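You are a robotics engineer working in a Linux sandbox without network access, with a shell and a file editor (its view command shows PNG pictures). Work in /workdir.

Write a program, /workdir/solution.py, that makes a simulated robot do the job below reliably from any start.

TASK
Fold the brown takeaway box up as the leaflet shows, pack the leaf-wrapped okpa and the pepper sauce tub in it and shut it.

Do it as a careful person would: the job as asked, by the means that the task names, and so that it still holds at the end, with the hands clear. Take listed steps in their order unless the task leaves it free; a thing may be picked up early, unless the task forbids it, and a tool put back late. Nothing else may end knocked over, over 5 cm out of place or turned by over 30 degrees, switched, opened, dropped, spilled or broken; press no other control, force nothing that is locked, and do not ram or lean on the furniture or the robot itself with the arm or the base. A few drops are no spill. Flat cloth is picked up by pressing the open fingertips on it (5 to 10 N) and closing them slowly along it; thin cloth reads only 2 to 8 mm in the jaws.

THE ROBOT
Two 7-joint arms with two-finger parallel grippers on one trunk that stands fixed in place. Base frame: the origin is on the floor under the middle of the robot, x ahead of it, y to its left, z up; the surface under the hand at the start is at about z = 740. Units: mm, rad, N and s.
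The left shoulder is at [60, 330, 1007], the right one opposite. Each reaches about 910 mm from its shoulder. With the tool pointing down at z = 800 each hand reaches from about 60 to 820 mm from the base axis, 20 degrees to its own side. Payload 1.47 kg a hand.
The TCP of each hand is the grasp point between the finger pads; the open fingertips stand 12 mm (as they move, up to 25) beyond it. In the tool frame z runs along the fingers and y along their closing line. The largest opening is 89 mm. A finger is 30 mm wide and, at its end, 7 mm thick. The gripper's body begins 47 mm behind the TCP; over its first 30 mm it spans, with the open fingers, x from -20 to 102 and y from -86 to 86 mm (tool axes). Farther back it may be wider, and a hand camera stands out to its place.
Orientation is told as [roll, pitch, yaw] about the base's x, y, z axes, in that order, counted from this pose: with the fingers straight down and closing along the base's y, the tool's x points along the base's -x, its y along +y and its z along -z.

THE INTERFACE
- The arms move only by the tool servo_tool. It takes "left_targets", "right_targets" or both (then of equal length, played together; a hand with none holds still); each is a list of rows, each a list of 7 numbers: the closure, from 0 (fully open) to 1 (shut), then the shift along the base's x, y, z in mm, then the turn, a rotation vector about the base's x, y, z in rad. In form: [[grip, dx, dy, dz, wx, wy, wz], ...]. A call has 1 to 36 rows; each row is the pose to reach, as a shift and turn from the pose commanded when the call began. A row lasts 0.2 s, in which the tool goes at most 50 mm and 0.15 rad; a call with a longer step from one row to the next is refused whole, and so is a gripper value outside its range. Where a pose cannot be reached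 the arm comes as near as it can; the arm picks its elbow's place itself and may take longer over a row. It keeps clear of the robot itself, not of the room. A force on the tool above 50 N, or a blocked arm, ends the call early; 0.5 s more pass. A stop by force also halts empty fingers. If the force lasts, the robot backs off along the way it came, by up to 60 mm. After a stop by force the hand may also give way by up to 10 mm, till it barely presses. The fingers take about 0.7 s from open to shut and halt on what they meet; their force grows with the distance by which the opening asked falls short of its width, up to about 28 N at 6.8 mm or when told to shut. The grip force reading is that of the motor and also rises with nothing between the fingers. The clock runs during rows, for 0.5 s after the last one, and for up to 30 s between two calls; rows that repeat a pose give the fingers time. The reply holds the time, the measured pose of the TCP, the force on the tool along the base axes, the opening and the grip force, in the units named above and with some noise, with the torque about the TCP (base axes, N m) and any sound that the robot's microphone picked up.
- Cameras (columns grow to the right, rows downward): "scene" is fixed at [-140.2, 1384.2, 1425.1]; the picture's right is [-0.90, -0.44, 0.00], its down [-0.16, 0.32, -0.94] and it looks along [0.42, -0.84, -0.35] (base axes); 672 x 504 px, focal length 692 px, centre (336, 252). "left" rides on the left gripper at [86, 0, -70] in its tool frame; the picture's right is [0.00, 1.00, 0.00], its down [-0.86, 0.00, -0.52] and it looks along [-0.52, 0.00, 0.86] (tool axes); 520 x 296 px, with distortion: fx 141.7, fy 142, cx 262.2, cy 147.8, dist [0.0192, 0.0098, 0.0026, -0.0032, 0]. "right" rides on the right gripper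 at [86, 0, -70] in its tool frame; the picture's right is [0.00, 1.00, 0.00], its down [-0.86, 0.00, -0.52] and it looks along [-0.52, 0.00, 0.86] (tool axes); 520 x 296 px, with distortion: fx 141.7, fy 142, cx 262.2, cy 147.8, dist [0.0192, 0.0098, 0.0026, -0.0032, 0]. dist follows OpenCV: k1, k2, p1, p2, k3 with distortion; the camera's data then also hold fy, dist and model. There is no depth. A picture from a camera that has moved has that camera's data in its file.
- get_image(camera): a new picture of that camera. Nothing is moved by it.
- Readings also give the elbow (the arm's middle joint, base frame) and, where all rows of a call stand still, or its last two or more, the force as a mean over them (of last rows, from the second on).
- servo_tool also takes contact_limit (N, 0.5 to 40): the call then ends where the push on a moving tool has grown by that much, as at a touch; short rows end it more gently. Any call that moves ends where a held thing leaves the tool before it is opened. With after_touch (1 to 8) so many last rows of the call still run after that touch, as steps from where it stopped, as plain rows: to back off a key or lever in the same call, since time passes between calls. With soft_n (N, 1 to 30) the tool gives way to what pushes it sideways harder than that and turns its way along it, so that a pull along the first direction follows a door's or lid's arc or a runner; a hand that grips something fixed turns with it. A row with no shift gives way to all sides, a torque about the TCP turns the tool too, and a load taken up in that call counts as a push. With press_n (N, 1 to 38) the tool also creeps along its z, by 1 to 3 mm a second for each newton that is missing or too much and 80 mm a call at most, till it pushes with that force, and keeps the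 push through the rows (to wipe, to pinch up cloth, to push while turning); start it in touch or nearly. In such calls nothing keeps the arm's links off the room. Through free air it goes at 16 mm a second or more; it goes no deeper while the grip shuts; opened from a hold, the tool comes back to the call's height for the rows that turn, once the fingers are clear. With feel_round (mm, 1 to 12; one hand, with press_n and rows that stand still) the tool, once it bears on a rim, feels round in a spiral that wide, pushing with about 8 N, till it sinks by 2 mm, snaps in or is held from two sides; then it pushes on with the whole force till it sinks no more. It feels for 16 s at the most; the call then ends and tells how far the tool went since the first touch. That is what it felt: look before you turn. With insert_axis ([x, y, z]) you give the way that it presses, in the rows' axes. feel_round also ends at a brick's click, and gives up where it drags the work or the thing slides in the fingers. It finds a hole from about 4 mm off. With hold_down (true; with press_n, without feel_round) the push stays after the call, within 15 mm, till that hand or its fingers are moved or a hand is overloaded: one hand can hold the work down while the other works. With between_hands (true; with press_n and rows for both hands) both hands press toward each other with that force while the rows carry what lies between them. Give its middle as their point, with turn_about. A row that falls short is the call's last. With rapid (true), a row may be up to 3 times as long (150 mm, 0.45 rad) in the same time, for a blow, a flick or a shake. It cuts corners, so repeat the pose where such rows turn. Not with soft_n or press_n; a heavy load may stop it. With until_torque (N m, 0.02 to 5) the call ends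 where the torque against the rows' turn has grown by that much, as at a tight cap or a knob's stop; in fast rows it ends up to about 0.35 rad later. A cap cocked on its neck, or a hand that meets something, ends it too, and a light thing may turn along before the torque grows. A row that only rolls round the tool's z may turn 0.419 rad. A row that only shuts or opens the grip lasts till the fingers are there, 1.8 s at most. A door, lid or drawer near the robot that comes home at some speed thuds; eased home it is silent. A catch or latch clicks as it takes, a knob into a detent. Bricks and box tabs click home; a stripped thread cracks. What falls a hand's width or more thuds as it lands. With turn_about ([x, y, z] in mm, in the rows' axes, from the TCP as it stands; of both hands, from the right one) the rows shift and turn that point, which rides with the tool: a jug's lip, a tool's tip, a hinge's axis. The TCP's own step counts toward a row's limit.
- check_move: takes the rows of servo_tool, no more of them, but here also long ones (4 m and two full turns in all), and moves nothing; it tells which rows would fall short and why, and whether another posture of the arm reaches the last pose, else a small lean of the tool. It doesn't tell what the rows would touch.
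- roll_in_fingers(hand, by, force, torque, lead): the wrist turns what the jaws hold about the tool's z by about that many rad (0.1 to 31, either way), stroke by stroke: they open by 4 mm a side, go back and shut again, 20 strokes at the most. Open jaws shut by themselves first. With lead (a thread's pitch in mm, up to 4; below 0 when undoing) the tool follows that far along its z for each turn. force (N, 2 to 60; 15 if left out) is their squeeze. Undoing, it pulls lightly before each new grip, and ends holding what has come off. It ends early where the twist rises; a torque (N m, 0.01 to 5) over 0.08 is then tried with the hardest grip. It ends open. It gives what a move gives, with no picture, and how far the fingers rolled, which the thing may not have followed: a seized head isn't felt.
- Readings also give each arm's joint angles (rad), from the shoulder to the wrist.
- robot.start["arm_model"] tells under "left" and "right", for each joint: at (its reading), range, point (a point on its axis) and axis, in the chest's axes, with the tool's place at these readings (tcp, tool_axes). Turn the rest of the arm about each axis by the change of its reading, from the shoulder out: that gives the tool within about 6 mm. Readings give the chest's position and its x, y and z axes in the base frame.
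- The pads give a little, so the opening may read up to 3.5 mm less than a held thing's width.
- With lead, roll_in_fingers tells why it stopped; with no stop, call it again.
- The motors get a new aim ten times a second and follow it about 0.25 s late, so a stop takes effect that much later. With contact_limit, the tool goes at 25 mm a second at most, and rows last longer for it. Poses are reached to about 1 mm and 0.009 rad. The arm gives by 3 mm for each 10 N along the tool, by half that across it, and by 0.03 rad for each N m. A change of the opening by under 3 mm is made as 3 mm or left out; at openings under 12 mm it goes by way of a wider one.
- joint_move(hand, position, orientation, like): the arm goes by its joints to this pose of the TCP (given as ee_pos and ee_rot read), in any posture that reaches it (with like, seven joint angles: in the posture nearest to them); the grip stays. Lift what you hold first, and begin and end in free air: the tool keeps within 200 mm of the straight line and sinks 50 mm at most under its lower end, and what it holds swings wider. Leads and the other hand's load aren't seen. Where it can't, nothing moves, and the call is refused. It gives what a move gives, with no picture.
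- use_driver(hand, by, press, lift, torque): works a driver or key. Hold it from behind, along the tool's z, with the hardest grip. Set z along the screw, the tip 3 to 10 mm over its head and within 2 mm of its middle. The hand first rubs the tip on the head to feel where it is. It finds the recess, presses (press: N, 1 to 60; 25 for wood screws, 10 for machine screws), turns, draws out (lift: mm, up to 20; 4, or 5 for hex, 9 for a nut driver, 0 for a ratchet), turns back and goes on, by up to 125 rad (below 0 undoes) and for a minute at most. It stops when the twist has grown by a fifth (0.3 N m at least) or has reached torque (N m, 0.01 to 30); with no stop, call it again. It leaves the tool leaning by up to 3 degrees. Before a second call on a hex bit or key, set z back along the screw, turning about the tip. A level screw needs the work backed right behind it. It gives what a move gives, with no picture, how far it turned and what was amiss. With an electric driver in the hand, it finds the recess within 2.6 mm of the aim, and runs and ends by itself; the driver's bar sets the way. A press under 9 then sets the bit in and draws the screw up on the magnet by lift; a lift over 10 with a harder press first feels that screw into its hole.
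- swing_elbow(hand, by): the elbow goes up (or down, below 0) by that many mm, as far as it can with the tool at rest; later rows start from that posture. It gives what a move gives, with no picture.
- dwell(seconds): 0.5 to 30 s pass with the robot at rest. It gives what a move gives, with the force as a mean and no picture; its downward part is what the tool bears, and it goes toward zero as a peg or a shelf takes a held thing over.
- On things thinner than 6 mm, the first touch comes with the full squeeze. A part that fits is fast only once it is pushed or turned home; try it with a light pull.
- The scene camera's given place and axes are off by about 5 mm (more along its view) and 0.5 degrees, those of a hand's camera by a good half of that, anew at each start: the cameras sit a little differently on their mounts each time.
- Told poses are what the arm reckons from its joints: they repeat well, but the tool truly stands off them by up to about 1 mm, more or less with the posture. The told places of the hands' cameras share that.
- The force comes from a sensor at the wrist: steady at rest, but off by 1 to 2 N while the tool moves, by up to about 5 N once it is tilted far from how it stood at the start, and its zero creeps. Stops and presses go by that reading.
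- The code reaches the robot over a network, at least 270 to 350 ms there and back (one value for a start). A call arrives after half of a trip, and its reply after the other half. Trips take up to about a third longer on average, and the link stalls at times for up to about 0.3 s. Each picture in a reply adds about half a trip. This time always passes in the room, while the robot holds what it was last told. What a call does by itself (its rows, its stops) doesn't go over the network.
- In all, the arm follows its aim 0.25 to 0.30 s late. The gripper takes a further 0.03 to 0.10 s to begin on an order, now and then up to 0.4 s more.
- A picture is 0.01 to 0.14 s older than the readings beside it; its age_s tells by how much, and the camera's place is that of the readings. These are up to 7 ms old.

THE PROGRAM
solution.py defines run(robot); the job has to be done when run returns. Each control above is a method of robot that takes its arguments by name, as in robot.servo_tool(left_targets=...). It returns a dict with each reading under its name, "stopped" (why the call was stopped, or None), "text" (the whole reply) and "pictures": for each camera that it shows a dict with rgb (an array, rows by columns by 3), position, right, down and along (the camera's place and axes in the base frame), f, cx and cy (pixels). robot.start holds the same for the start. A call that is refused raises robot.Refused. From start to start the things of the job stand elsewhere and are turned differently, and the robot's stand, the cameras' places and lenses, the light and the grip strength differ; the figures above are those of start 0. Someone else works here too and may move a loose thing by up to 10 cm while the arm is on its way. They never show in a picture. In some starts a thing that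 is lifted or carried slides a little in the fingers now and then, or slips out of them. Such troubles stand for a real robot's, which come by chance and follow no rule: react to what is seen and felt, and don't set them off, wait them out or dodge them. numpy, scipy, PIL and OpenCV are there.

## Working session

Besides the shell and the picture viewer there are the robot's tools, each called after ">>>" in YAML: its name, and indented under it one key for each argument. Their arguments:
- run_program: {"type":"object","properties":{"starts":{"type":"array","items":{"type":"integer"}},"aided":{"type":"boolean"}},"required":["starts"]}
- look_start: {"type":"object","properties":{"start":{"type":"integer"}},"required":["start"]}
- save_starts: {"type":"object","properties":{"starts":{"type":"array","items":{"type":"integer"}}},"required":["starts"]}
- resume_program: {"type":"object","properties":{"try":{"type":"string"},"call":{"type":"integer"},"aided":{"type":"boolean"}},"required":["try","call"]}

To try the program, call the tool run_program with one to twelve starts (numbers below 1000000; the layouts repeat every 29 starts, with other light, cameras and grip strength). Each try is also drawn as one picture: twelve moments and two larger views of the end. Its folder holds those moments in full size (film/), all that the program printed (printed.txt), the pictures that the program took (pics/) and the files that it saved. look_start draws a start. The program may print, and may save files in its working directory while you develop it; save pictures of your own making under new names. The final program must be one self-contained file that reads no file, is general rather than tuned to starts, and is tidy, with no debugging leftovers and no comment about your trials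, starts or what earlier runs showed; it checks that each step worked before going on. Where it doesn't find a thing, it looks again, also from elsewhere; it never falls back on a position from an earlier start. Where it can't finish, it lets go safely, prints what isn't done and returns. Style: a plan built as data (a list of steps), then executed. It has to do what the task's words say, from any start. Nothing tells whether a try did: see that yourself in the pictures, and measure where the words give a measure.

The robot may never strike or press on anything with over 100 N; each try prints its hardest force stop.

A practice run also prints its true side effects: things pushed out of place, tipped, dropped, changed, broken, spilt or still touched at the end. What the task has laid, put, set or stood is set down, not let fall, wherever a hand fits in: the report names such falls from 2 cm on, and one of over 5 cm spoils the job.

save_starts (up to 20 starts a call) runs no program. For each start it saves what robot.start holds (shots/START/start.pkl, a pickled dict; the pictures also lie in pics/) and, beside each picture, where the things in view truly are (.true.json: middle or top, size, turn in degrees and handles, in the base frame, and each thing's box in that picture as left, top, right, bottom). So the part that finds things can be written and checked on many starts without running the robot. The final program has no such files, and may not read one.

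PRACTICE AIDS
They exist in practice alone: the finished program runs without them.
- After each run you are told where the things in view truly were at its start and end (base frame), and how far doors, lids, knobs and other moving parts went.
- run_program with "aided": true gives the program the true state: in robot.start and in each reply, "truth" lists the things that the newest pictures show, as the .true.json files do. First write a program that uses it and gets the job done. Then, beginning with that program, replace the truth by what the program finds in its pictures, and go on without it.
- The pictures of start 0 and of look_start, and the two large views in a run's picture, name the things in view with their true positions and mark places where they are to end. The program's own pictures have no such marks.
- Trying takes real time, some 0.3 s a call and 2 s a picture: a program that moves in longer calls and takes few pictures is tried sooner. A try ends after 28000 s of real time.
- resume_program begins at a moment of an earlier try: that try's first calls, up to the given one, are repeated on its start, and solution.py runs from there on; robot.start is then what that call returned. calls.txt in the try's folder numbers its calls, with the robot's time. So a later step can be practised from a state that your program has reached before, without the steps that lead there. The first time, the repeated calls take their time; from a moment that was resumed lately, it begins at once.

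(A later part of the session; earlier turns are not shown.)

```bash
cd /workdir && wc -l src/*.py && cat src/p1_geo.py src/p2_arm.py
```

```text
  192 src/p1_geo.py
  222 src/p2_arm.py
  218 src/p3_vis.py
  112 src/p3b_things.py
  224 src/p4_job.py
  290 src/p5_fold.py
  193 src/p6_lid.py
   91 src/p7_plan.py
 1542 total
"""Fold the takeaway box as its leaflet shows, pack the okpa and the sauce tub, and shut it.

Lengths are in mm, forces in N and angles in degrees. The box's own axes are u (towards
the lid), v (to its left) and w (up from the table). The job is the list PLAN at the end.
"""
from collections import namedtuple
from copy import copy
from itertools import islice, pairwise, product

import cv2
import numpy as np
from scipy.optimize import least_squares
from scipy.spatial import cKDTree
from scipy.spatial.transform import Rotation

X, Y, Z = np.eye(3)
TABLE, OPEN = 740.0, 89.0
HANDS = ('left', 'right')
SIGN = {'left': 1, 'right': -1}
OTHER = {'left': 'right', 'right': 'left'}


class Failed(Exception):
    """A step did not work."""


# ---------------------------------------------------------------- geometry
# A pose is [x, y, z of the point between the fingertips, yaw, lean in x, lean in y, opening];
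# the lean is the way that the top of the hand tilts.

FINGERS_DOWN = np.diag([-1.0, 1.0, -1.0])
LINKAGE = np.linspace(0.9, 0, 91)
LINKAGE_GAP = 2 * (9 + 35.465 * np.cos(LINKAGE) - 42.039 * np.sin(LINKAGE))
LINKAGE_TIP = 35.465 * np.sin(LINKAGE) + 42.039 * np.cos(LINKAGE) - 29.9


def cs(deg):
    return np.array([np.cos(np.radians(deg)), np.sin(np.radians(deg))])


def rot(axis, deg):
    return Rotation.from_rotvec(np.radians(deg) * np.asarray(axis, float)).as_matrix()


def wrap(deg):
    return (deg + 180) % 360 - 180


def tip_length(gap):
    """How far the fingertips stand beyond the TCP at this opening."""
    return np.interp(gap, LINKAGE_GAP, LINKAGE_TIP)


def tool_axes(pose):
    return rot([-pose[5], pose[4], 0], 1) @ rot(Z, pose[3]) @ FINGERS_DOWN


def tcp_of(pose):
    return pose[:3] - tool_axes(pose)[:, 2] * tip_length(pose[6])


def pose_of(tcp, axes, gap):
    up = -axes[:, 2]
    lean = np.degrees(np.arccos(min(up[2], 1))) * up[:2] / max(np.hypot(*up[:2]), 1e-9)
    flat = rot([lean[1], -lean[0], 0], 1) @ axes @ FINGERS_DOWN
    return np.array([*(tcp - up * tip_length(gap)), np.degrees(np.arctan2(flat[1, 0], flat[0, 0])), *lean, gap])


def shifted(pose, by):
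    return pose + np.r_[by, 0, 0, 0, 0]


def drawn_back(pose, by):
    return shifted(pose, -by * tool_axes(pose)[:, 2])


def opened(pose, gap):
    return np.r_[pose[:6], gap]


def resting_on(pose, w):
    """The pose at the height where the lowest corner of the fingertips lies w over the table."""
    axes = tool_axes(pose)
    return shifted(pose, (TABLE + w + abs(axes[2, 0]) * 15 + abs(axes[2, 1]) * (pose[6] / 2 + 2) - pose[2]) * Z)


class Frame:
    """A place on the table: its origin and the heading of its u axis."""

    def __init__(self, x, y, heading):
        self.place = np.array([x, y, heading], float)
        self.origin = np.array([x, y, TABLE])
        self.heading = heading
        self.axes = rot(Z, heading)

    def point(self, local):
        return self.origin + np.asarray(local, float) @ self.axes.T

    def local(self, point):
        return (np.asarray(point, float) - self.origin) @ self.axes

    def pose(self, u, v, w, yaw=0, lean=(0, 0), gap=0):
        return np.array([*self.point([u, v, w]), self.heading + yaw, *(self.axes[:2, :2] @ lean), gap])

    def change_to(self, other):
        return np.r_[other.place[:2] - self.place[:2], wrap(other.heading - self.heading)]

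    def distance_to(self, other):
        """About how far the box's ends go on the way from here to there."""
        return np.linalg.norm(self.change_to(other) * [1, 1, 2.5])


WORLD = Frame(0, 0, 0)


# ---------------------------------------------------------------- the box
CARD = 3.0
WALL, LID, FLAP, WING = 50.0, 143.2, 42.3, 43.0
END, SIDE = 76.6, 91.5


def mirrored(half):
    return half + [(u, -v) for u, v in half[::-1]]


def blank_panels():
    """name: (parent, a point of its crease, way outward from the crease, outline), as it lies flat."""
    panels = {
        'base': (None, (END, 0), (-1, 0), mirrored([(-END, SIDE), (END, SIDE)])),
        'front wall': ('base', (-END, 0), (-1, 0), mirrored([(-END, 92), (-126.6, 92)])),
        'wall top': ('front wall', (-126.6, 0), (-1, 0), mirrored([(-126.6, 90), (-133.4, 89.5)])),
        'inner wall': ('wall top', (-133.4, 0), (-1, 0), mirrored(
            [(-133.4, 89.5), (-182, 85.5), (-182, 69), (-185, 65), (-185, 35), (-182, 31)])),
        'back wall': ('base', (END, 0), (1, 0), mirrored([(END, 92), (126.5, 92)])),
        'lid': ('back wall', (126.5, 0), (1, 0), mirrored([(126.5, 87), (269.7, 87)])),
        'flap': ('lid', (269.7, 0), (1, 0), mirrored([(269.7, 80), (312, 70)])),
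    }
    for hand, s in SIGN.items():
        for name, parent, crease, outward, outline in (
            ('side', 'base', (0, SIDE), (0, 1), [(-73.2, SIDE), (-73.2, 141.7), (73.2, 141.7), (73.2, SIDE)]),
            ('front ear', f'{hand} side', (-73.2, 0), (-1, 0),
             [(-73.2, 94.5), (-73.2, 140.5), (-113, 140.5), (-132.5, 131), (-132.5, 94.5)]),
            ('back ear', f'{hand} side', (73.2, 0), (1, 0),
             [(73.2, 94.5), (73.2, 140.5), (111, 140.5), (130.5, 131), (130.5, 94.5)]),
            ('wing', 'lid', (0, 87), (0, 1),
             [(133, 87), (135, 95), (141, 104), (150, 112), (163, 121), (180, 130), (248, 130), (262, 87)]),
        ):
            flip = np.array([1, s])
            panels[f'{hand} {name}'] = (parent, crease * flip, outward * flip, outline * flip)
    return panels


PANELS = blank_panels()


def outline_samples():
    """Points along all panels' edges: the panel's number, the point and the edge's direction."""
    rows = []
    for number, (*_, outline) in enumerate(PANELS.values()):
        corners = np.c_[outline, np.zeros(len(outline))]
        for a, b in zip(corners, np.roll(corners, -1, axis=0)):
            length = np.linalg.norm(b - a)
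            count = int(np.ceil(length / 6))
            rows += [(number, a + (b - a) * (k + 0.5) / count, (b - a) / length) for k in range(count)]
    return [np.array(column) for column in zip(*rows)]


EDGE_PANEL, EDGE_POINT, EDGE_WAY = outline_samples()


class Box:
    """Where the box lies and how far each panel is folded; the base's angle is its tilt off the table."""

    def __init__(self, frame, angles=None):
        self.frame = frame
        self.angles = dict.fromkeys(PANELS, 0.0) | (angles or {})

    def with_angles(self, angles):
        return Box(self.frame, self.angles | angles)

    def placed(self, points=EDGE_POINT, panels=EDGE_PANEL):
        """Where points of the flat blank are now."""
        moves = {None: (self.frame.axes, self.frame.origin)}
        for name, (parent, crease, outward, _) in PANELS.items():
            turn = rot([outward[1], -outward[0], 0], self.angles[name])
            pivot = np.r_[crease, CARD / 2]
            axes, origin = moves[parent]
            moves[name] = (axes @ turn, origin + axes @ (pivot - turn @ pivot))
        axes, origins = (np.array(column)[panels] for column in zip(*map(moves.get, PANELS)))
        return np.einsum('nij,nj->ni', axes, points) + origins


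# ---------------------------------------------------------------- the arms
SWIVELS = {'left': (30,), 'right': (20, 10, 0, -12, -25, -35)}      # how far the elbows may be swung outward
HAND_LENGTH, REACH, ELBOW_LIMIT = 247.0, (195.0, 690.0), -365.0
PARKED = {'left': WORLD.pose(480, 470, 280, 180), 'right': WORLD.pose(450, -170, 290, -90)}


def hand_balls(tcp, axes, gap):
    """Balls [x, y, z, radius] that cover a hand."""
    tip, half = tip_length(gap), gap / 2
    balls = [(0, 0, -205, 48), (0, 0, -165, 42), (0, 0, -70, 28), (94, 0, -78, 21), (68, 0, -98, 11), (48, 0, -112, 11)]
    for s in (-1, 1):
        balls += [(0, s * 12, -125, 37), (0, s * 24, -97, 33), (0, s * 38, -70, 25), (0, s * (half + 61) / 2, -68, 20),
                  (0, s * (half + 26), tip - 61, 17), (0, s * (half + 9), tip - 38, 16)]
        balls += [(x, s * (half + 5), tip - z, 8) for x in (-8, 8) for z in (8, 20)]
    balls = np.array(balls, float)
    return np.c_[tcp + balls[:, :3] @ axes.T, balls[:, 3]]


def gap_between(first, second):
    distances = np.linalg.norm(first[:, None, :3] - second[:, :3], axis=2)
    return (distances - first[:, 3:] - second[:, 3]).min()


def gap_to(tree, balls):
    return (tree.query(balls[:, :3])[0] - balls[:, 3]).min()


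class Arm:
    """Kinematics and rough shape of one arm."""

    def __init__(self, start, hand):
        model, chest = start['arm_model'][hand], np.array(start['chest position'])
        self.sign, self.swivels = SIGN[hand], SWIVELS[hand]
        self.at, (self.low, self.high) = np.array(model['at']), np.array(model['range']).T
        self.points, self.axes = np.array(model['point']) + chest, np.array(model['axis'], float)
        self.axes /= np.linalg.norm(self.axes, axis=1, keepdims=True)
        self.tcp, self.tool = np.array(model['tcp']) + chest, np.array(model['tool_axes']).T
        self.shoulder = self.points[0]

    def chain(self, joints):
        """The TCP, the tool's axes, and each joint's point and axis."""
        turn, shift, points, axes = np.eye(3), np.zeros(3), [], []
        steps = Rotation.from_rotvec(self.axes * (joints - self.at)[:, None]).as_matrix()
        for point, axis, step in zip(self.points, self.axes, steps):
            points.append(turn @ point + shift)
            axes.append(turn @ axis)
            turn, shift = turn @ step, shift + turn @ (point - step @ point)
        return turn @ self.tcp + shift, turn @ self.tool, np.array(points), np.array(axes)

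    def wrist_from_shoulder(self, pose):
        return tcp_of(pose) - HAND_LENGTH * tool_axes(pose)[:, 2] - self.shoulder

    def solve(self, pose, near=None):
        """Joint angles for the pose with the elbow up and off the wall on the right, or None.

        The shoulder has two ways to point the upper arm. Unless the other is like near, the one is taken
        that stays within its range as the arm stretches.
        """
        for swivel in self.swivels if self.spare_reach(pose) > -15 else ():
            joints = self.solve_swung(pose, swivel)
            if joints is None:
                break
            if self.chain(joints)[2][3, 1] < ELBOW_LIMIT:
                continue
            ways = [(way + np.pi) % (2 * np.pi) - np.pi
                    for way in (joints, joints * [1, -1, 1, 1, 1, 1, 1] + [np.pi, 0, np.pi, 0, 0, 0, 0])]
            ways.sort(key=lambda way: (np.abs(way[[0, 2]]).max() > 2.5, -way[1] * (1 if near is None else near[1])))
            return ways[0] if self.spare_turn(ways[0]) > 0.08 else None
        return None

    def solve_swung(self, pose, swivel):
        goal, goal_axes, wrist = tcp_of(pose), tool_axes(pose), self.wrist_from_shoulder(pose)
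        bearing = np.degrees(np.arctan2(wrist[1], wrist[0]))
        across = rot(wrist / np.linalg.norm(wrist), -self.sign * swivel) @ np.r_[cs(bearing + 90), 0] / 200
        base, roll = -self.sign * np.radians(bearing), self.sign * np.radians(wrap(pose[3] - bearing - 180))
        for twist, tilt in ((0, 0.5), (-0.8, 0.5), (0.8, -0.5), (1.5, -0.5)):
            joints = np.array([base + twist, tilt, -twist, 2, 0, 1.3, roll])
            for _ in range(30):
                tcp, tool, points, axes = self.chain(joints)
                error = np.r_[(goal - tcp) / 200, Rotation.from_matrix(goal_axes @ tool.T).as_rotvec(),
                              (self.shoulder - points[3]) @ across]
                if np.abs(error).max() < 2e-3:
                    if np.cos(joints[4]) > -0.3 and 0 < joints[3] < np.pi and points[3, 2] > self.shoulder[2]:
                        return joints
                    break
                jacobian = np.vstack([np.cross(axes, tcp - points).T / 200, axes.T,
                                      np.cross(axes, points[3] - points) @ across * (np.arange(7) < 3)])
                change = jacobian.T @ np.linalg.solve(jacobian @ jacobian.T + 1e-3 * np.eye(7), error)
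                joints += change * min(1, 0.4 / np.abs(change).max())
        return None

    def spare_turn(self, joints):
        return min((joints - self.low).min(), (self.high - joints).min())

    def spare_reach(self, pose):
        distance = np.linalg.norm(self.wrist_from_shoulder(pose))
        return min(distance - REACH[0], REACH[1] - distance)

    def balls(self, joints, gap):
        tcp, tool, points, _ = self.chain(joints)
        links = ((points[4], tcp - HAND_LENGTH * tool[:, 2], 55, 2), (points[3], points[4], 58, 8),
                 (self.shoulder, points[3], 68, 6), (self.shoulder - 267 * Z, self.shoulder, 68, 5))
        return np.vstack([hand_balls(tcp, tool, gap),
                          *(np.c_[np.linspace(a, b, n), np.full(n, radius)] for a, b, radius, n in links)])


class Rig:
    """Both arms, moved by poses."""

    def __init__(self, robot):
        self.robot, self.reading, self.heard = robot, robot.start, ''
        self.arms = {hand: Arm(robot.start, hand) for hand in HANDS}
        self.aims = {hand: self.pose(hand) for hand in HANDS}
        self.holding = set()

    def pose(self, hand):
        axes = Rotation.from_euler('xyz', self.reading[f'{hand}_ee_rot']).as_matrix() @ FINGERS_DOWN
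        return pose_of(np.array(self.reading[f'{hand}_ee_pos']), axes, self.reading[f'{hand}_finger_gap'])

    def force(self, hand):
        return np.array(self.reading[f'{hand}_ft_force'])

    def joints(self, hand):
        return np.array(self.reading[f'{hand}_joint angles'])

    def balls(self, hand):
        return self.arms[hand].balls(self.joints(hand), self.reading[f'{hand}_finger_gap'])

    def call(self, control, **arguments):
        try:
            self.reading = getattr(self.robot, control)(**arguments)
        except self.robot.Refused as refusal:
            raise Failed(f'{control} was refused: {refusal}') from None
        self.heard += ''.join(line for line in self.reading['text'].splitlines() if line.startswith('heard'))
        return self.reading['stopped'] or ''

    def dwell(self, seconds):
        self.call('dwell', seconds=seconds)

    def settle(self, hand):
        """Take the hand's measured pose as the one commanded."""
        pose, gap = self.pose(hand), self.aims[hand][6]
        self.aims[hand] = opened(drawn_back(pose, tip_length(pose[6]) - tip_length(gap)), gap)

    def rows(self, paths, step, turn):
        """The paths of one or both hands, cut into the same number of short rows."""
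        rows = {hand: [self.aims[hand]] for hand in paths}
        for k in range(max(map(len, paths.values()))):
            changes = {hand: path[min(k, len(path) - 1)] - rows[hand][-1] for hand, path in paths.items()}
            for change in changes.values():
                change[3] = wrap(change[3])
            count = max(max(1, np.linalg.norm(c[:3]) / step, np.linalg.norm(c[3:6]) / turn) for c in changes.values())
            for hand, change in changes.items():
                rows[hand] += list(np.linspace(rows[hand][-1], rows[hand][-1] + change, int(np.ceil(count)) + 1)[1:])
        return {hand: path[1:] for hand, path in rows.items()}

    def go(self, paths, step=40, turn=7, wait=0, **options):
        """Move hands through poses. Gives True where a contact_limit ended the move."""
        rows = self.rows({hand: np.atleast_2d(path) for hand, path in paths.items()}, step, turn)
        rows = {hand: path + path[-1:] * wait for hand, path in rows.items()}
        while any(rows.values()):
            targets = {}
            for hand, path in rows.items():
                tcp, axes = tcp_of(self.aims[hand]), tool_axes(self.aims[hand])
                targets[f'{hand}_targets'] = [
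                    np.r_[np.clip(1 - pose[6] / OPEN, 0, 1), tcp_of(pose) - tcp,
                          Rotation.from_matrix(tool_axes(pose) @ axes.T).as_rotvec()].tolist() for pose in path[:36]]
            stop = self.call('servo_tool', **targets, **options)
            played = int(stop.split('row ')[1].split()[0]) if 'held thing' in stop else 36
            for hand, path in rows.items():
                self.aims[hand], rows[hand] = path[:played][-1], path[played:]
                if stop or 'press_n' in options:
                    self.settle(hand)
            if 'held thing' in stop:
                if any(rows.values()):
                    rows = self.rows(rows, step + 1, turn + 0.5)
            elif stop and 'contact_limit' in options:
                return True
            elif stop or 'out of reach' in self.reading['text']:
                raise Failed(stop or 'a pose is out of reach')
        return False

    def grip(self, hand, *gaps):
        self.go({hand: [opened(self.aims[hand], gap) for gap in gaps]}, wait=4)

    def hold_down(self, hand, pose, force):
        """Press the shut fingertips on the card at this pose and leave them pressing."""
        pressing = dict(press_n=force, hold_down=True, insert_axis=[0, 0, -1])
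        unloaded = self.force(hand)
        self.holding.add(hand)
        self.go({hand: [shifted(pose, 15 * Z), shifted(pose, 2 * Z)]}, wait=2)
        self.go({hand: self.aims[hand]}, wait=10, **pressing)
        drag = (self.force(hand) - unloaded) * [1, 1, 0]
        self.go({hand: shifted(self.aims[hand], drag / 3)}, step=2, wait=4, **pressing)
        if (self.force(hand) - unloaded)[2] < force / 2 or self.pose(hand)[2] > pose[2] + 4:
            raise Failed(f'the {hand} hand does not hold the card down')

    def withdraw(self, hand, height=130):
        """Draw the hand back along its fingers, and then up to this height over the table."""
        clear = drawn_back(self.aims[hand], 45)
        self.go({hand: [clear, shifted(clear, max(0, TABLE + height - clear[2]) * Z)]}, wait=2)
        self.holding.discard(hand)
        self.settle(hand)

    def swing(self, hand, goal, splits=2):
        """Move the arm by its joints; a swing that is refused is made in halves."""
        tcp, axes = self.arms[hand].chain(goal)[:2]
        orientation = Rotation.from_matrix(axes @ FINGERS_DOWN).as_euler('xyz')
        try:
            stop = self.call('joint_move', hand=hand, position=tcp.tolist(), orientation=orientation.tolist(),
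                             like=goal.tolist())
        except Failed:
            if not splits:
                raise
            self.swing(hand, (self.joints(hand) + goal) / 2, splits - 1)
            self.swing(hand, goal, splits - 1)
            return
        self.settle(hand)
        if stop:
            raise Failed(stop)
```

```bash
cd /workdir && cat src/p3_vis.py src/p3b_things.py
```

```text
# ---------------------------------------------------------------- seeing
CARD_TINT = 0.22                        # how much browner than the table the card looks
CELL, MAP_CORNER, MAP_SHAPE = 4.0, np.array([100.0, -560.0]), (230, 350)


def sample(image, pixels):
    pixels = np.asarray(pixels, np.float32)
    return cv2.remap(image, pixels[..., 0], pixels[..., 1], cv2.INTER_LINEAR, borderValue=0)


class View:
    """One picture of a hand's camera. mount is the camera's true shift and turn on its hand."""

    def __init__(self, picture, hand, mount, arm_balls):
        self.hand, self.mount = hand, mount
        self.told_place = np.asarray(picture['position'], float)
        self.told_axes = np.array([picture[key] for key in ('right', 'down', 'along')], float)
        self.focal = np.array([picture['f'], picture.get('fy', picture['f'])])
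        self.centre = np.array([picture['cx'], picture['cy']]) - 0.5
        self.dist = np.asarray(picture.get('dist', np.zeros(5)), float)
        rgb = cv2.GaussianBlur(picture['rgb'].astype(np.float32), (0, 0), 0.6) + 1
        self.light = rgb.mean(axis=2)
        self.valid = self.unblocked(arm_balls).astype(np.float32)
        grey = (self.valid > 0) & (np.abs(rgb[..., 0] - rgb[..., 2]) < 0.2 * self.light)
        if grey.any():
            rgb /= np.median(rgb[grey] / self.light[grey, None], axis=0)
        red, green, blue = np.moveaxis(rgb, 2, 0)
        self.brown = red - blue
        self.tint = (red - blue) / (red + blue)
        self.redness = (red - green) / (red + green)
        self.card = (self.tint > CARD_TINT / 2) & (self.redness > 0.02)

    def unblocked(self, balls):
        """The pixels that show neither the camera's own hand nor the other arm."""
        rows, columns = self.light.shape
        blocked = self.light < 0.3 * np.median(self.light[:rows // 2])
        blocked = cv2.morphologyEx(blocked.astype(np.uint8), cv2.MORPH_OPEN, np.ones((3, 3)))
        blocked[int(0.78 * rows):] = 1
        rays = self.rays(np.mgrid[:rows:4, :columns:4][::-1].reshape(2, -1).T + 1.5)
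        offsets = balls[:, :3] - self.camera()[0]
        along = rays @ offsets.T
        hit = ((along > 0) & ((offsets ** 2).sum(axis=1) - along ** 2 < (balls[:, 3] + 6) ** 2)).any(axis=1)
        blocked |= cv2.resize(hit.reshape(-1, len(range(0, columns, 4))).astype(np.uint8), (columns, rows))
        return cv2.dilate(blocked, np.ones((7, 7))) == 0

    def without(self, points):
        """The same view with the region of these points blocked."""
        view = copy(self)
        view.valid = cv2.fillPoly(self.valid.copy(), [cv2.convexHull(self.project(points).astype(np.int32))], 0)
        return view

    def camera(self, mount=None):
        mount = self.mount if mount is None else mount
        return self.told_place + mount[:3] @ self.told_axes, rot(mount[3:], 1) @ self.told_axes

    def project(self, points, mount=None):
        place, axes = self.camera(mount)
        local = (points - place) @ axes.T
        depth = np.maximum(local[..., 2], np.hypot(local[..., 0], local[..., 1]) / 2.4 + 1e-6)
        x, y = local[..., 0] / depth, local[..., 1] / depth
        k1, k2, p1, p2, k3 = self.dist
        r = x * x + y * y
        gain = 1 + r * (k1 + r * (k2 + r * k3))
        bent = [x * gain + 2 * p1 * x * y + p2 * (r + 2 * x * x), y * gain + p1 * (r + 2 * y * y) + 2 * p2 * x * y]
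        return np.stack(bent, axis=-1) * self.focal + self.centre

    def rays(self, pixels):
        flat = cv2.undistortPoints(((pixels - self.centre) / self.focal)[:, None], np.eye(3), self.dist)[:, 0]
        rays = np.c_[flat, np.ones(len(flat))] @ self.camera()[1]
        return rays / np.linalg.norm(rays, axis=1, keepdims=True)

    def on_plane(self, pixels, z):
        place, rays = self.camera()[0], self.rays(np.asarray(pixels, float))
        return place + rays * ((z - place[2]) / np.minimum(rays[:, 2:], -0.05))

    def from_above(self, image, z=TABLE):
        """The image's unblocked part laid on the map of the table."""
        cells = np.moveaxis(np.indices(MAP_SHAPE), 0, -1) * CELL + MAP_CORNER
        pixels = self.project(np.dstack([cells, np.full(MAP_SHAPE, z)]))
        return sample(image.astype(np.float32) * self.valid, pixels)

    def silhouette(self, box):
        mask = np.zeros(self.light.shape, np.uint8)
        for w in (0, CARD):
            pixels = np.round(self.project(box.placed(EDGE_POINT + w * Z)) * 8).astype(np.int32)
            for number in range(len(PANELS)):
                cv2.fillPoly(mask, [pixels[EDGE_PANEL == number]], 1, shift=3)
        return mask.astype(np.float32)

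    def agreement(self, box):
        """Card-coloured less other pixels inside the box's silhouette."""
        return float((self.silhouette(box) * self.valid * (2 * self.card - 1)).sum())

    def outline(self, box, reach):
        """Seek the card's edge within reach pixels of the box's silhouette.

        Gives the points of the blank that were found, their panels, their pixels, the outward
        normals there, and how many points were in view.
        """
        low, high = (self.project(box.placed(EDGE_POINT + w * Z)) for w in (0, CARD))
        way = self.project(box.placed(EDGE_POINT + EDGE_WAY)) - low
        normal = way[:, ::-1] * [1, -1] / np.maximum(np.linalg.norm(way, axis=1, keepdims=True), 1e-6)
        points = np.r_[EDGE_POINT, EDGE_POINT]
        panels, normal = np.r_[EDGE_PANEL, EDGE_PANEL], np.r_[normal, -normal]
        low, high = np.r_[low, low], np.r_[high, high]
        upper = ((high - low) * normal).sum(axis=1) > 0
        points, pixels = points + np.outer(upper, CARD * Z), np.where(upper[:, None], high, low)

        def across(image, steps):
            return sample(image, pixels[:, None] + np.asarray(steps)[:, None] * normal[:, None])

        mask = across(self.silhouette(box), [-5, -3, -1, 2, 3, 5])
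        clear = across(self.valid, [-4, -2, 0, 2, 4]).min(axis=1) > 0.99
        in_view = clear & (mask[:, :3].min(axis=1) > 0.9) & (mask[:, 3:].max(axis=1) < 0.1)
        steps = np.arange(-reach - 4, reach + 4.1, 0.5)
        brown, tint, valid = (np.lib.stride_tricks.sliding_window_view(across(image, steps), 17, axis=1)
                              for image in (self.brown, self.tint, self.valid))
        inside, outside = tint[..., :4].mean(axis=2), tint[..., -4:].mean(axis=2)
        good = (inside > 0.6 * CARD_TINT) & (np.abs(outside) < 0.4 * CARD_TINT) & (valid.min(axis=2) > 0.99)
        drop = (brown[..., 4:8].sum(axis=2) - brown[..., 9:13].sum(axis=2)) * good
        best, rows = drop.argmax(axis=1), np.arange(len(pixels))
        profile = brown[rows, best]
        floor, ceiling = profile[:, -4:].mean(axis=1), profile[:, :4].mean(axis=1)
        share = np.clip((profile[:, 4:13] - floor[:, None]) / np.maximum(ceiling - floor, 1)[:, None], 0, 1)
        offset = steps[best + 8] + (share.sum(axis=1) - 4.5) / 2
        keep = in_view & (drop[rows, best] > 0)
        return points[keep], panels[keep], (pixels + offset[:, None] * normal)[keep], normal[keep], in_view.sum()


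def best_place(evidence, points, weights, headings, near=None):
    """The frame in which the weighted points collect most evidence on the map, and their score."""
    best = (-np.inf, None)
    half = int(np.linalg.norm(points, axis=1).max() / CELL) + 2
    for heading in headings:
        kernel = np.zeros((2 * half + 1, 2 * half + 1), np.float32)
        cells = np.round(points @ rot(Z, heading)[:2, :2].T / CELL).astype(int) + half
        np.add.at(kernel, tuple(cells.T), weights)
        field = evidence(heading) if callable(evidence) else evidence
        score = cv2.filter2D(field, -1, kernel, borderType=cv2.BORDER_CONSTANT)
        if near is not None:
            score[np.hypot(*(np.indices(MAP_SHAPE) * CELL + (MAP_CORNER - near[:2])[:, None, None])) > 150] = -np.inf
        if score.max() > best[0]:
            cell = np.unravel_index(score.argmax(), MAP_SHAPE)
            best = (score.max(), Frame(*(MAP_CORNER + CELL * np.array(cell)), heading))
    return best[1], best[0]


def patch_with_ring(mask, ring):
    """Map cells of a shape (weight 1) and of a ring round it (weight -1)."""
    around = cv2.dilate(mask, cv2.getStructuringElement(cv2.MORPH_ELLIPSE, (2 * ring + 1, 2 * ring + 1)))
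    cells = np.argwhere(around)
    return cells, np.where(mask[tuple(cells.T)] > 0, 1.0, -1.0)


def search_box(views, box, anywhere=False):
    """Rough place of the box, folded as it is known to be."""
    shape = np.zeros((250, 250), np.uint8)
    points, eye = box.placed(), views[0].camera()[0]
    points = eye + (points - eye) * (eye[2] - TABLE) / np.maximum(eye[2] - points[:, 2:], 60)
    cells = np.round(box.frame.local(points)[:, 1::-1] / CELL + 125).astype(np.int32)
    for number in range(len(PANELS)):
        cv2.fillPoly(shape, [cells[EDGE_PANEL == number]], 1)
    cells, weights = patch_with_ring(shape, 7)
    evidence = sum(view.from_above(np.where(view.card, 1 * (view.tint < 1.4 * CARD_TINT), -1)) for view in views)
    headings = range(-180, 180, 3) if anywhere else box.frame.heading + np.arange(-39, 40, 3)
    frame, _ = best_place(evidence, (cells - 125) * CELL, weights, headings, None if anywhere else box.frame.origin)
    return Box(frame, box.angles)


def guess_angles(views, box, names):
    """The box with these creases at the angles that suit the views best; what they don't show stays as it is."""
    def agreement(trial):
        change = sum(abs(trial.angles[name] - box.angles[name]) for name in names)
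        return sum(view.agreement(trial) for view in views) - 1.5 * change

    guesses = [box] + [box.with_angles(dict.fromkeys(names, angle)) for angle in (0, 45) if len(names) > 1]
    for number, guess in enumerate(guesses):
        for name in [*names, *list(names)[:-1]]:
            guess = max((guess.with_angles({name: angle}) for angle in range(0, 125, 5)), key=agreement)
        guesses[number] = guess
    return max(guesses, key=agreement)


def fit_box(views, box, slack=None, calibrate=False):
    """Fit the box's outline to the views.

    slack tells by how many degrees creases may differ from what box says. With calibrate the
    cameras' mounts are fitted too. Gives the box, the share of its outline that fits, and how
    uncertain its place remains.
    """
    slack = slack or {}
    mounts = {view.hand: view.mount for view in views} if calibrate else {}
    spread = np.r_[100, 100, 30, list(slack.values()), np.tile([3, 3, 3, 0.3, 0.3, 0.3], len(mounts))]
    start = np.r_[box.frame.place, [box.angles[name] for name in slack], *mounts.values()]
    prior = np.r_[start[:3 + len(slack)], np.zeros(6 * len(mounts))]

    def unpack(p):
        fitted = Box(Frame(*p[:3]), box.angles | dict(zip(slack, p[3:])))
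        return fitted, dict(zip(mounts, p[3 + len(slack):].reshape(-1, 6)))

    def misses(p):
        fitted, trial = unpack(p)
        return [((view.project(fitted.placed(points, panels), trial.get(view.hand)) - pixels) * normals).sum(axis=1)
                for view, (points, panels, pixels, normals, _) in zip(views, found)]

    p = start
    for reach in (12, 7, 4, 2.5, 2.5):
        found = [view.outline(unpack(p)[0], reach) for view in views]
        fit = least_squares(lambda p: np.r_[*misses(p), (p - prior) / spread], p, loss='cauchy',
                            f_scale=reach / 4, x_scale='jac', max_nfev=6)
        p = fit.x
        for hand, mount in unpack(p)[1].items():
            mounts[hand][:] = mount
    share = (np.abs(np.concatenate(misses(p))) < 1.3).sum() / max(sum(seen[4] for seen in found), 40)
    variance = np.diag(np.linalg.inv(fit.jac.T @ fit.jac + np.diag(spread ** -2.0)))
    return unpack(p)[0], share, np.sqrt(variance[:2].sum())


BOARD_TOP, FOOD_HEIGHT, FOOD_WIDTH, OKPA_LENGTH = 9.0, 31.0, 53.0, 115.0


def grid(first, second):
    return np.array(list(product(first, second)), float)


def find_board(views, box):
    """The serving board: a brown square on the right, beside the box."""
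    taken = np.zeros(MAP_SHAPE, np.uint8)
    cv2.fillPoly(taken, [cv2.convexHull(((box.placed()[:, :2] - MAP_CORNER)[:, ::-1] / CELL).astype(np.int32))], 1)
    taken[:, int((200 - MAP_CORNER[1]) / CELL):] = 1
    brown, seen = (sum(view.from_above(image(view), TABLE + BOARD_TOP) for view in views) for image in (
        lambda view: np.where(view.tint > CARD_TINT / 2, 1, -1), lambda view: view.valid))
    shape = np.zeros((70, 70), np.uint8)
    shape[14:57, 13:58] = 1
    cells, weights = patch_with_ring(shape, 7)
    frame, score = best_place(brown / np.maximum(seen, 1) * (1 - taken), (cells - 35) * CELL, weights, range(0, 90, 3))
    return frame if score > 1000 else None


def find_leaflet(views):
    """The middle of the leaflet's lower edge: a long step from the table to white paper."""
    slopes = np.zeros((2, *MAP_SHAPE), np.float32)
    for view in views:
        grey = np.abs(view.tint) < 0.45 * CARD_TINT
        seen = cv2.erode(view.from_above(grey), np.ones((3, 3))) > 0.99
        light = np.log(cv2.GaussianBlur(view.from_above(view.light), (0, 0), 1) + 1)
        slopes += np.array(np.gradient(light)) * seen / (np.hypot(*np.gradient(light)) + 0.03)
    along = np.arange(-330, 331, CELL)
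    weights = np.where(np.abs(along) <= 210, 1, -1.7)
    frame, score = best_place(lambda heading: np.tensordot(cs(heading), slopes, 1).astype(np.float32),
                              np.c_[0 * along, along], weights, range(-45, 46))
    return frame if score > 40 else None


def loaf_points():
    """Points on the okpa's skin: rounded rings, one above the other."""
    circle = cs(np.arange(0, 360, 10)).T
    ring = np.sign(circle) * np.abs(circle) ** 0.55 * [OKPA_LENGTH / 2, FOOD_WIDTH / 2]
    levels = ((3, 0.85), (10, 0.98), (16, 1), (24, 0.95), (FOOD_HEIGHT, 0.75))
    return np.vstack([np.c_[ring * scale, np.full(len(ring), w)] for w, scale in levels])


def find_okpa(view, floor, expected=None):
    """The place of the green loaf, or None. floor(place) tells how high the ground is there."""
    mask = (0.4 * view.tint - view.redness > 0.06) * (view.redness < 0.06) * view.valid
    mask = cv2.morphologyEx(mask.astype(np.uint8), cv2.MORPH_OPEN, np.ones((3, 3)))
    mask = cv2.morphologyEx(mask, cv2.MORPH_CLOSE, np.ones((9, 9)))
    ways = cs(np.arange(0, 360, 10))
    contours = cv2.findContours(mask, cv2.RETR_EXTERNAL, cv2.CHAIN_APPROX_NONE)[0]
    for contour in sorted(contours, key=cv2.contourArea, reverse=True)[:3]:
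        rim = view.on_plane(contour[:, 0], TABLE + FOOD_HEIGHT)[:, :2].astype(np.float32)
        centre, size, heading = cv2.minAreaRect(rim)
        rough = Frame(*centre, heading + 90 * (size[1] > size[0]))
        skin, extent = loaf_points() + floor(rough) * Z, (contour[:, 0] @ ways).max(axis=0) + 0.5
        fit = least_squares(lambda place: (view.project(Frame(*place).point(skin)) @ ways).max(axis=0) - extent,
                            rough.place, loss='soft_l1', max_nfev=20)
        area = cv2.contourArea(cv2.convexHull(view.project(Frame(*fit.x).point(skin)).astype(np.float32)))
        if np.abs(fit.fun).mean() < 0.07 * np.sqrt(area) and cv2.contourArea(contour) > max(150, 0.65 * area):
            return Frame(*fit.x)
    return None


def find_tub(view, floor, expected=None):
    """The place of the tub, or None: a round white lid of the right size. Less will do where it is expected."""
    cell, top = 1.5, TABLE + (CARD + BOARD_TOP) / 2 + FOOD_HEIGHT
    points = np.dstack([*np.indices((300, 300)) - 150, np.zeros((300, 300))]) * cell + view.on_plane([view.centre], top)
    pixels = view.project(points)
    white = cv2.GaussianBlur(sample(np.log(view.light) - np.abs(view.tint), pixels), (0, 0), 1)
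    slopes = np.array(np.gradient(white)) * sample(view.valid, pixels) / (np.hypot(*np.gradient(white)) + 0.02)
    offsets = (np.indices((51, 51)) - 25) * cell
    radius = np.maximum(np.hypot(*offsets), 1)
    ring = np.exp(-((radius - FOOD_WIDTH / 2) / 1.5) ** 2)
    score = sum(cv2.filter2D(slope, -1, -way * ring / ring.sum()) for slope, way in zip(slopes, offsets / radius))
    disc = radius < FOOD_WIDTH / 2 - 4
    score *= cv2.filter2D(sample(np.abs(view.tint), pixels), -1, disc / disc.sum()) < 0.2
    if expected is not None:
        score += 0.2 * (np.linalg.norm(expected.local(points)[..., :2], axis=2) < 15)
    if score.max() < 0.62:
        return None
    pixel = pixels[np.unravel_index(score.argmax(), score.shape)]
    rough = Frame(*view.on_plane([pixel], top)[0, :2], 0)
    return Frame(*view.on_plane([pixel], TABLE + floor(rough) + FOOD_HEIGHT)[0, :2], 0)


# squeeze is the opening to ask of the jaws: the okpa is soft and takes only a light grip.
Food = namedtuple('Food', 'name length squeeze find')
OKPA = Food('okpa', OKPA_LENGTH, 48.5, find_okpa)
TUB = Food('sauce tub', FOOD_WIDTH, 49.0, find_tub)


def board_points(board):
    """Points on the board and on the food that it carries."""
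    top = grid(np.linspace(-90, 90, 19), np.linspace(-90, 90, 19))
    return board.point(np.c_[top, BOARD_TOP + FOOD_HEIGHT * (np.abs(top).max(axis=1) < 75)])


def leaflet_points(leaflet):
    """Points on the leaflet, which leans back, and on its stand."""
    sheet = grid(np.linspace(0, 1, 30), np.linspace(-210, 210, 43))[:, [0, 1, 0]]
    return leaflet.point(np.vstack([sheet * [153, 1, 265], sheet * [195, 1, 0]]))


def cloth_points(views):
    """Points over whatever is yellow."""
    cloth = sum(view.from_above((view.tint > 0.55) & (view.redness > 0.04) & (view.redness < 0.25)) for view in views)
    cloth = cv2.morphologyEx((cloth > 0.5).astype(np.uint8), cv2.MORPH_OPEN, np.ones((7, 7)))
    cloth = np.argwhere(cloth[::4, ::4]) * 4 * CELL + MAP_CORNER
    return np.vstack([np.c_[cloth, np.full(len(cloth), TABLE + w)] for w in (0, 30, 60, 90)])
```

```bash
cd /workdir && cat src/p4_job.py
```

```text
# ---------------------------------------------------------------- the workplace
ROOMY = 15.0                            # clearance beyond which one way is as good as another


class Job:
    """The robot, and what it knows of the box and of the things round it."""

    def __init__(self, robot):
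        self.rig = Rig(robot)
        self.mounts = {hand: np.zeros(6) for hand in HANDS}
        self.box = self.board = self.leaflet = None
        self.room = cKDTree([[2000, 0, 0]])
        self.packed = set()
        self.surveyed, self.overviews = False, 0

    # ---- moving through free air

    def clearance(self, poses, floor=-np.inf):
        """The least spare reach and room of hands at these pairs of poses; it stops at floor."""
        least = ROOMY
        for pair in poses:
            shapes = []
            for hand, pose in pair.items():
                arm = self.rig.arms[hand]
                joints = arm.solve(pose)
                if joints is None:
                    return -np.inf
                shapes.append(arm.balls(joints, pose[6]))
                least = min(least, arm.spare_reach(pose), 70 * arm.spare_turn(joints), gap_to(self.room, shapes[-1]))
            if len(shapes) == 2:
                least = min(least, gap_between(*shapes))
            if least <= floor:
                break
        return least

    def is_free(self, hand, stops):
        """Whether the arm can swing through these joint angles."""
        other, opening = self.rig.balls(OTHER[hand]), self.rig.aims[hand][6]
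        card = cKDTree(self.box.placed()) if self.box else self.room
        gaps = []
        for first, second in pairwise([self.rig.joints(hand), *stops]):
            for joints in np.linspace(first, second, int(np.abs(second - first).max() / 0.1) + 2):
                balls = self.rig.arms[hand].balls(joints, opening)
                gaps.append([gap_between(balls, other), gap_to(self.room, balls), gap_to(card, balls),
                             (balls[:-5, 2] - balls[:-5, 3]).min() - TABLE, balls[:, 1].min() - ELBOW_LIMIT + 25])
        at_ends = np.min([gaps[0], gaps[-1]], axis=0).clip(max=40)
        return (np.min(gaps, axis=0) > at_ends - 0.4 * np.abs(at_ends) - 1).all()

    def routes(self, hand, pose):
        """Lists of joint angles that lead to the pose: straight, then over the top."""
        arm, joints = self.rig.arms[hand], self.rig.joints(hand)

        def above(end, height, near):
            stops = (arm.solve(shifted(end, rise * Z), near) for rise in np.arange(TABLE + height - end[2], 0, -40))
            return next((stop for stop in stops if stop is not None), near)

        for height, near in ((260, None), (360, None), (260, joints), (360, joints)):
            goal, parked = arm.solve(pose, near), arm.solve(PARKED[hand])
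            if goal is not None:
                up, down = above(self.rig.pose(hand), height, joints), above(pose, height, goal)
                yield from ([*vias, goal] for vias in ([], [up], [down], [up, down], [up, parked, down]))

    def travel(self, hand, pose):
        self.make_room(hand, [pose])
        for attempt in range(2):
            for stops in self.routes(hand, pose):
                if self.is_free(hand, stops):
                    for stop in stops:
                        self.rig.swing(hand, stop)
                    if abs(self.rig.aims[hand][6] - pose[6]) > 3:
                        self.rig.go({hand: pose}, wait=3)
                    return
            if attempt == 0 and OTHER[hand] not in self.rig.holding and pose is not PARKED[hand]:
                self.park(OTHER[hand])
        raise Failed(f'there is no free way for the {hand} arm')

    def park(self, hand):
        if np.linalg.norm(self.rig.aims[hand][:3] - PARKED[hand][:3]) > 30:
            self.travel(hand, PARKED[hand])

    def make_room(self, hand, poses):
        """Park the other arm if it is idle and near to where this one is going."""
        other, arm = OTHER[hand], self.rig.arms[hand]
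        if other in self.rig.holding or poses[0] is PARKED[hand]:
            return
        for pose in poses:
            joints = arm.solve(pose)
            if joints is not None and gap_between(arm.balls(joints, pose[6]), self.rig.balls(other)) < ROOMY:
                self.park(other)

    def let_go(self):
        """Open whatever pinches the box and take both hands off it."""
        for hand in sorted(HANDS, key=lambda hand: hand in self.rig.holding):
            self.rig.settle(hand)
            if self.rig.reading[f'{hand}_finger_force'] > 3 and self.rig.pose(hand)[6] > 1.5:
                self.rig.grip(hand, min(OPEN, self.rig.pose(hand)[6] + 14))
            if hand in self.rig.holding or self.rig.aims[hand][2] < TABLE + 150:
                self.rig.withdraw(hand, 170)

    # ---- looking

    def view(self, hand):
        picture = self.rig.robot.get_image(camera=hand)['pictures'][hand]
        return View(picture, hand, self.mounts[hand], self.rig.balls(OTHER[hand]))

    def fit(self, views, unknown=(), least=0.75):
        """Measure the box's place, and the unknown creases whatever their angle, in these views.

        At least this share of its outline has to be found where the fit puts it.
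        """
        views = [view.without(board_points(self.board)) for view in views]
        box, best = self.box, None
        for attempt in range(3):
            if attempt:
                box = search_box(views, box if attempt == 1 else self.box, anywhere=attempt > 1)
            box = guess_angles(views, box, unknown)
            slack = {name: 8 if name in unknown else 2 for name, angle in box.angles.items() if angle}
            box, share, doubt = fit_box(views, box, slack)
            if share > least and doubt < 2:
                best, least = box, share
            if best and least > 0.75:
                break
        if best is None:
            raise Failed('the box is not where it should be')
        self.box = best

    def look(self, *hands):
        """Measure the box's place from where the hands are, though they may see little of it."""
        expected = self.box.frame
        self.fit([self.view(hand) for hand in hands], least=0.5)
        if expected.distance_to(self.box.frame) > 30:
            raise Failed('the box has moved')

    def outlook(self, hand, yaw, u=0, w=170):
        """A pose from which the hand's camera looks down on the box, or as near to it as it gets."""
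        for nearer in range(0, 300, 25):
            pose = self.box.frame.pose(*np.array([u, 0]) + 15 * cs(yaw), w, yaw, gap=OPEN)
            way = (self.rig.arms[hand].shoulder - pose[:3]) * [1, 1, 0]
            pose = shifted(pose, nearer * way / np.linalg.norm(way))
            if self.clearance([{hand: pose}]) >= ROOMY:
                return pose
        return None

    def views_from(self, hand, yaws, u=0, w=170):
        """Views of the box, one after the other, with the hand turned to those yaws that it can take."""
        poses = [pose for pose in (self.outlook(hand, yaw, u, w) for yaw in yaws) if pose is not None]
        if not poses:
            raise Failed(f'the {hand} camera cannot get over the box')
        for pose in poses:
            if gap_between(np.array([[*pose[:3], 120]]), self.rig.balls(OTHER[hand])) < 0:
                self.park(OTHER[hand])
            self.travel(hand, pose)
            yield self.view(hand)

    def inspect(self, unknown=(), u=0):
        """Measure the box from above, with more views till they suffice."""
        views = []
        for view in islice(self.views_from('left', (180, 90, 0, -90), u), 3):
            views.append(view)
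            try:
                return self.fit(views, unknown)
            except Failed:
                continue
        self.fit(views, unknown, least=0.6)

    def floor(self, place):
        """How high the ground is at this place."""
        return BOARD_TOP if np.abs(self.board.local(place.origin)).max() < 90 else CARD

    def seek(self, food):
        """Look for a piece of food over the board, and then round it."""
        for x, y in ((0, 0), (0, 140), (-100, 0), (100, 0), (0, -120)):
            for yaw in (-90, 0):
                pose = shifted(self.board.pose(0, 0, 190, yaw - self.board.heading, gap=OPEN), [x, y, 0])
                if self.clearance([{'right': pose}]) > 0:
                    self.travel('right', pose)
                    place = food.find(self.view('right'), self.floor)
                    if place is not None:
                        return place
        raise Failed(f'the {food.name} is not to be seen')

    def check_packed(self, food):
        view = next(self.views_from('right', (0, -90, 90, 180)))
        self.fit([view], least=0.5)
        place = food.find(view, self.floor)
        if place is not None:
            ends = self.box.frame.local(place.point(np.outer([-1, 1], X) * (food.length - FOOD_WIDTH) / 2))
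            if (np.abs(ends[:, :2]) < np.array([END, SIDE]) - FOOD_WIDTH / 2 + 3).all():
                self.packed.add(food.name)

    def overview(self):
        """Pictures of the whole table from high up, each time from somewhat other places."""
        views, aside = [], 35 * cs(110 * self.overviews) * (self.overviews > 0)
        self.overviews += 1
        for hand, *place, yaw in (('right', 380, -150, 0), ('right', 420, -100, -90),
                                  ('left', 400, 260, 5), ('left', 430, 440, 30)):
            self.travel(hand, WORLD.pose(*place + aside, 280, yaw, gap=OPEN))
            views.append(self.view(hand))
        return views

    def find_again(self, unknown):
        try:
            self.inspect(unknown)
        except Failed:
            self.fit(self.overview(), unknown)

    def survey(self):
        """Find the blank and the things round it, and learn how the cameras sit on the hands."""
        views = self.overview()
        self.box = fit_box(views, search_box(views, Box(WORLD), anywhere=True))[0]
        self.board, leaflet = find_board(views, self.box), find_leaflet(views)
        if self.board is None or leaflet is None:
            raise Failed('the board or the leaflet is not to be seen')
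        self.leaflet = cKDTree(leaflet_points(leaflet))
        self.room = cKDTree(np.vstack([board_points(self.board), self.leaflet.data, cloth_points(views)]))
        for hand in ('right', 'left'):
            views = list(islice(self.views_from(hand, SIGN[hand] * np.array([0, 90, 180, 270, 45, 135]), 20, 130), 3))
            self.box, share, _ = fit_box(views, search_box(views[-1:], self.box), calibrate=True)
            if share < 0.82:
                self.mounts[hand][:] = 0
                raise Failed('the blank does not lie still')
        self.surveyed = True
```

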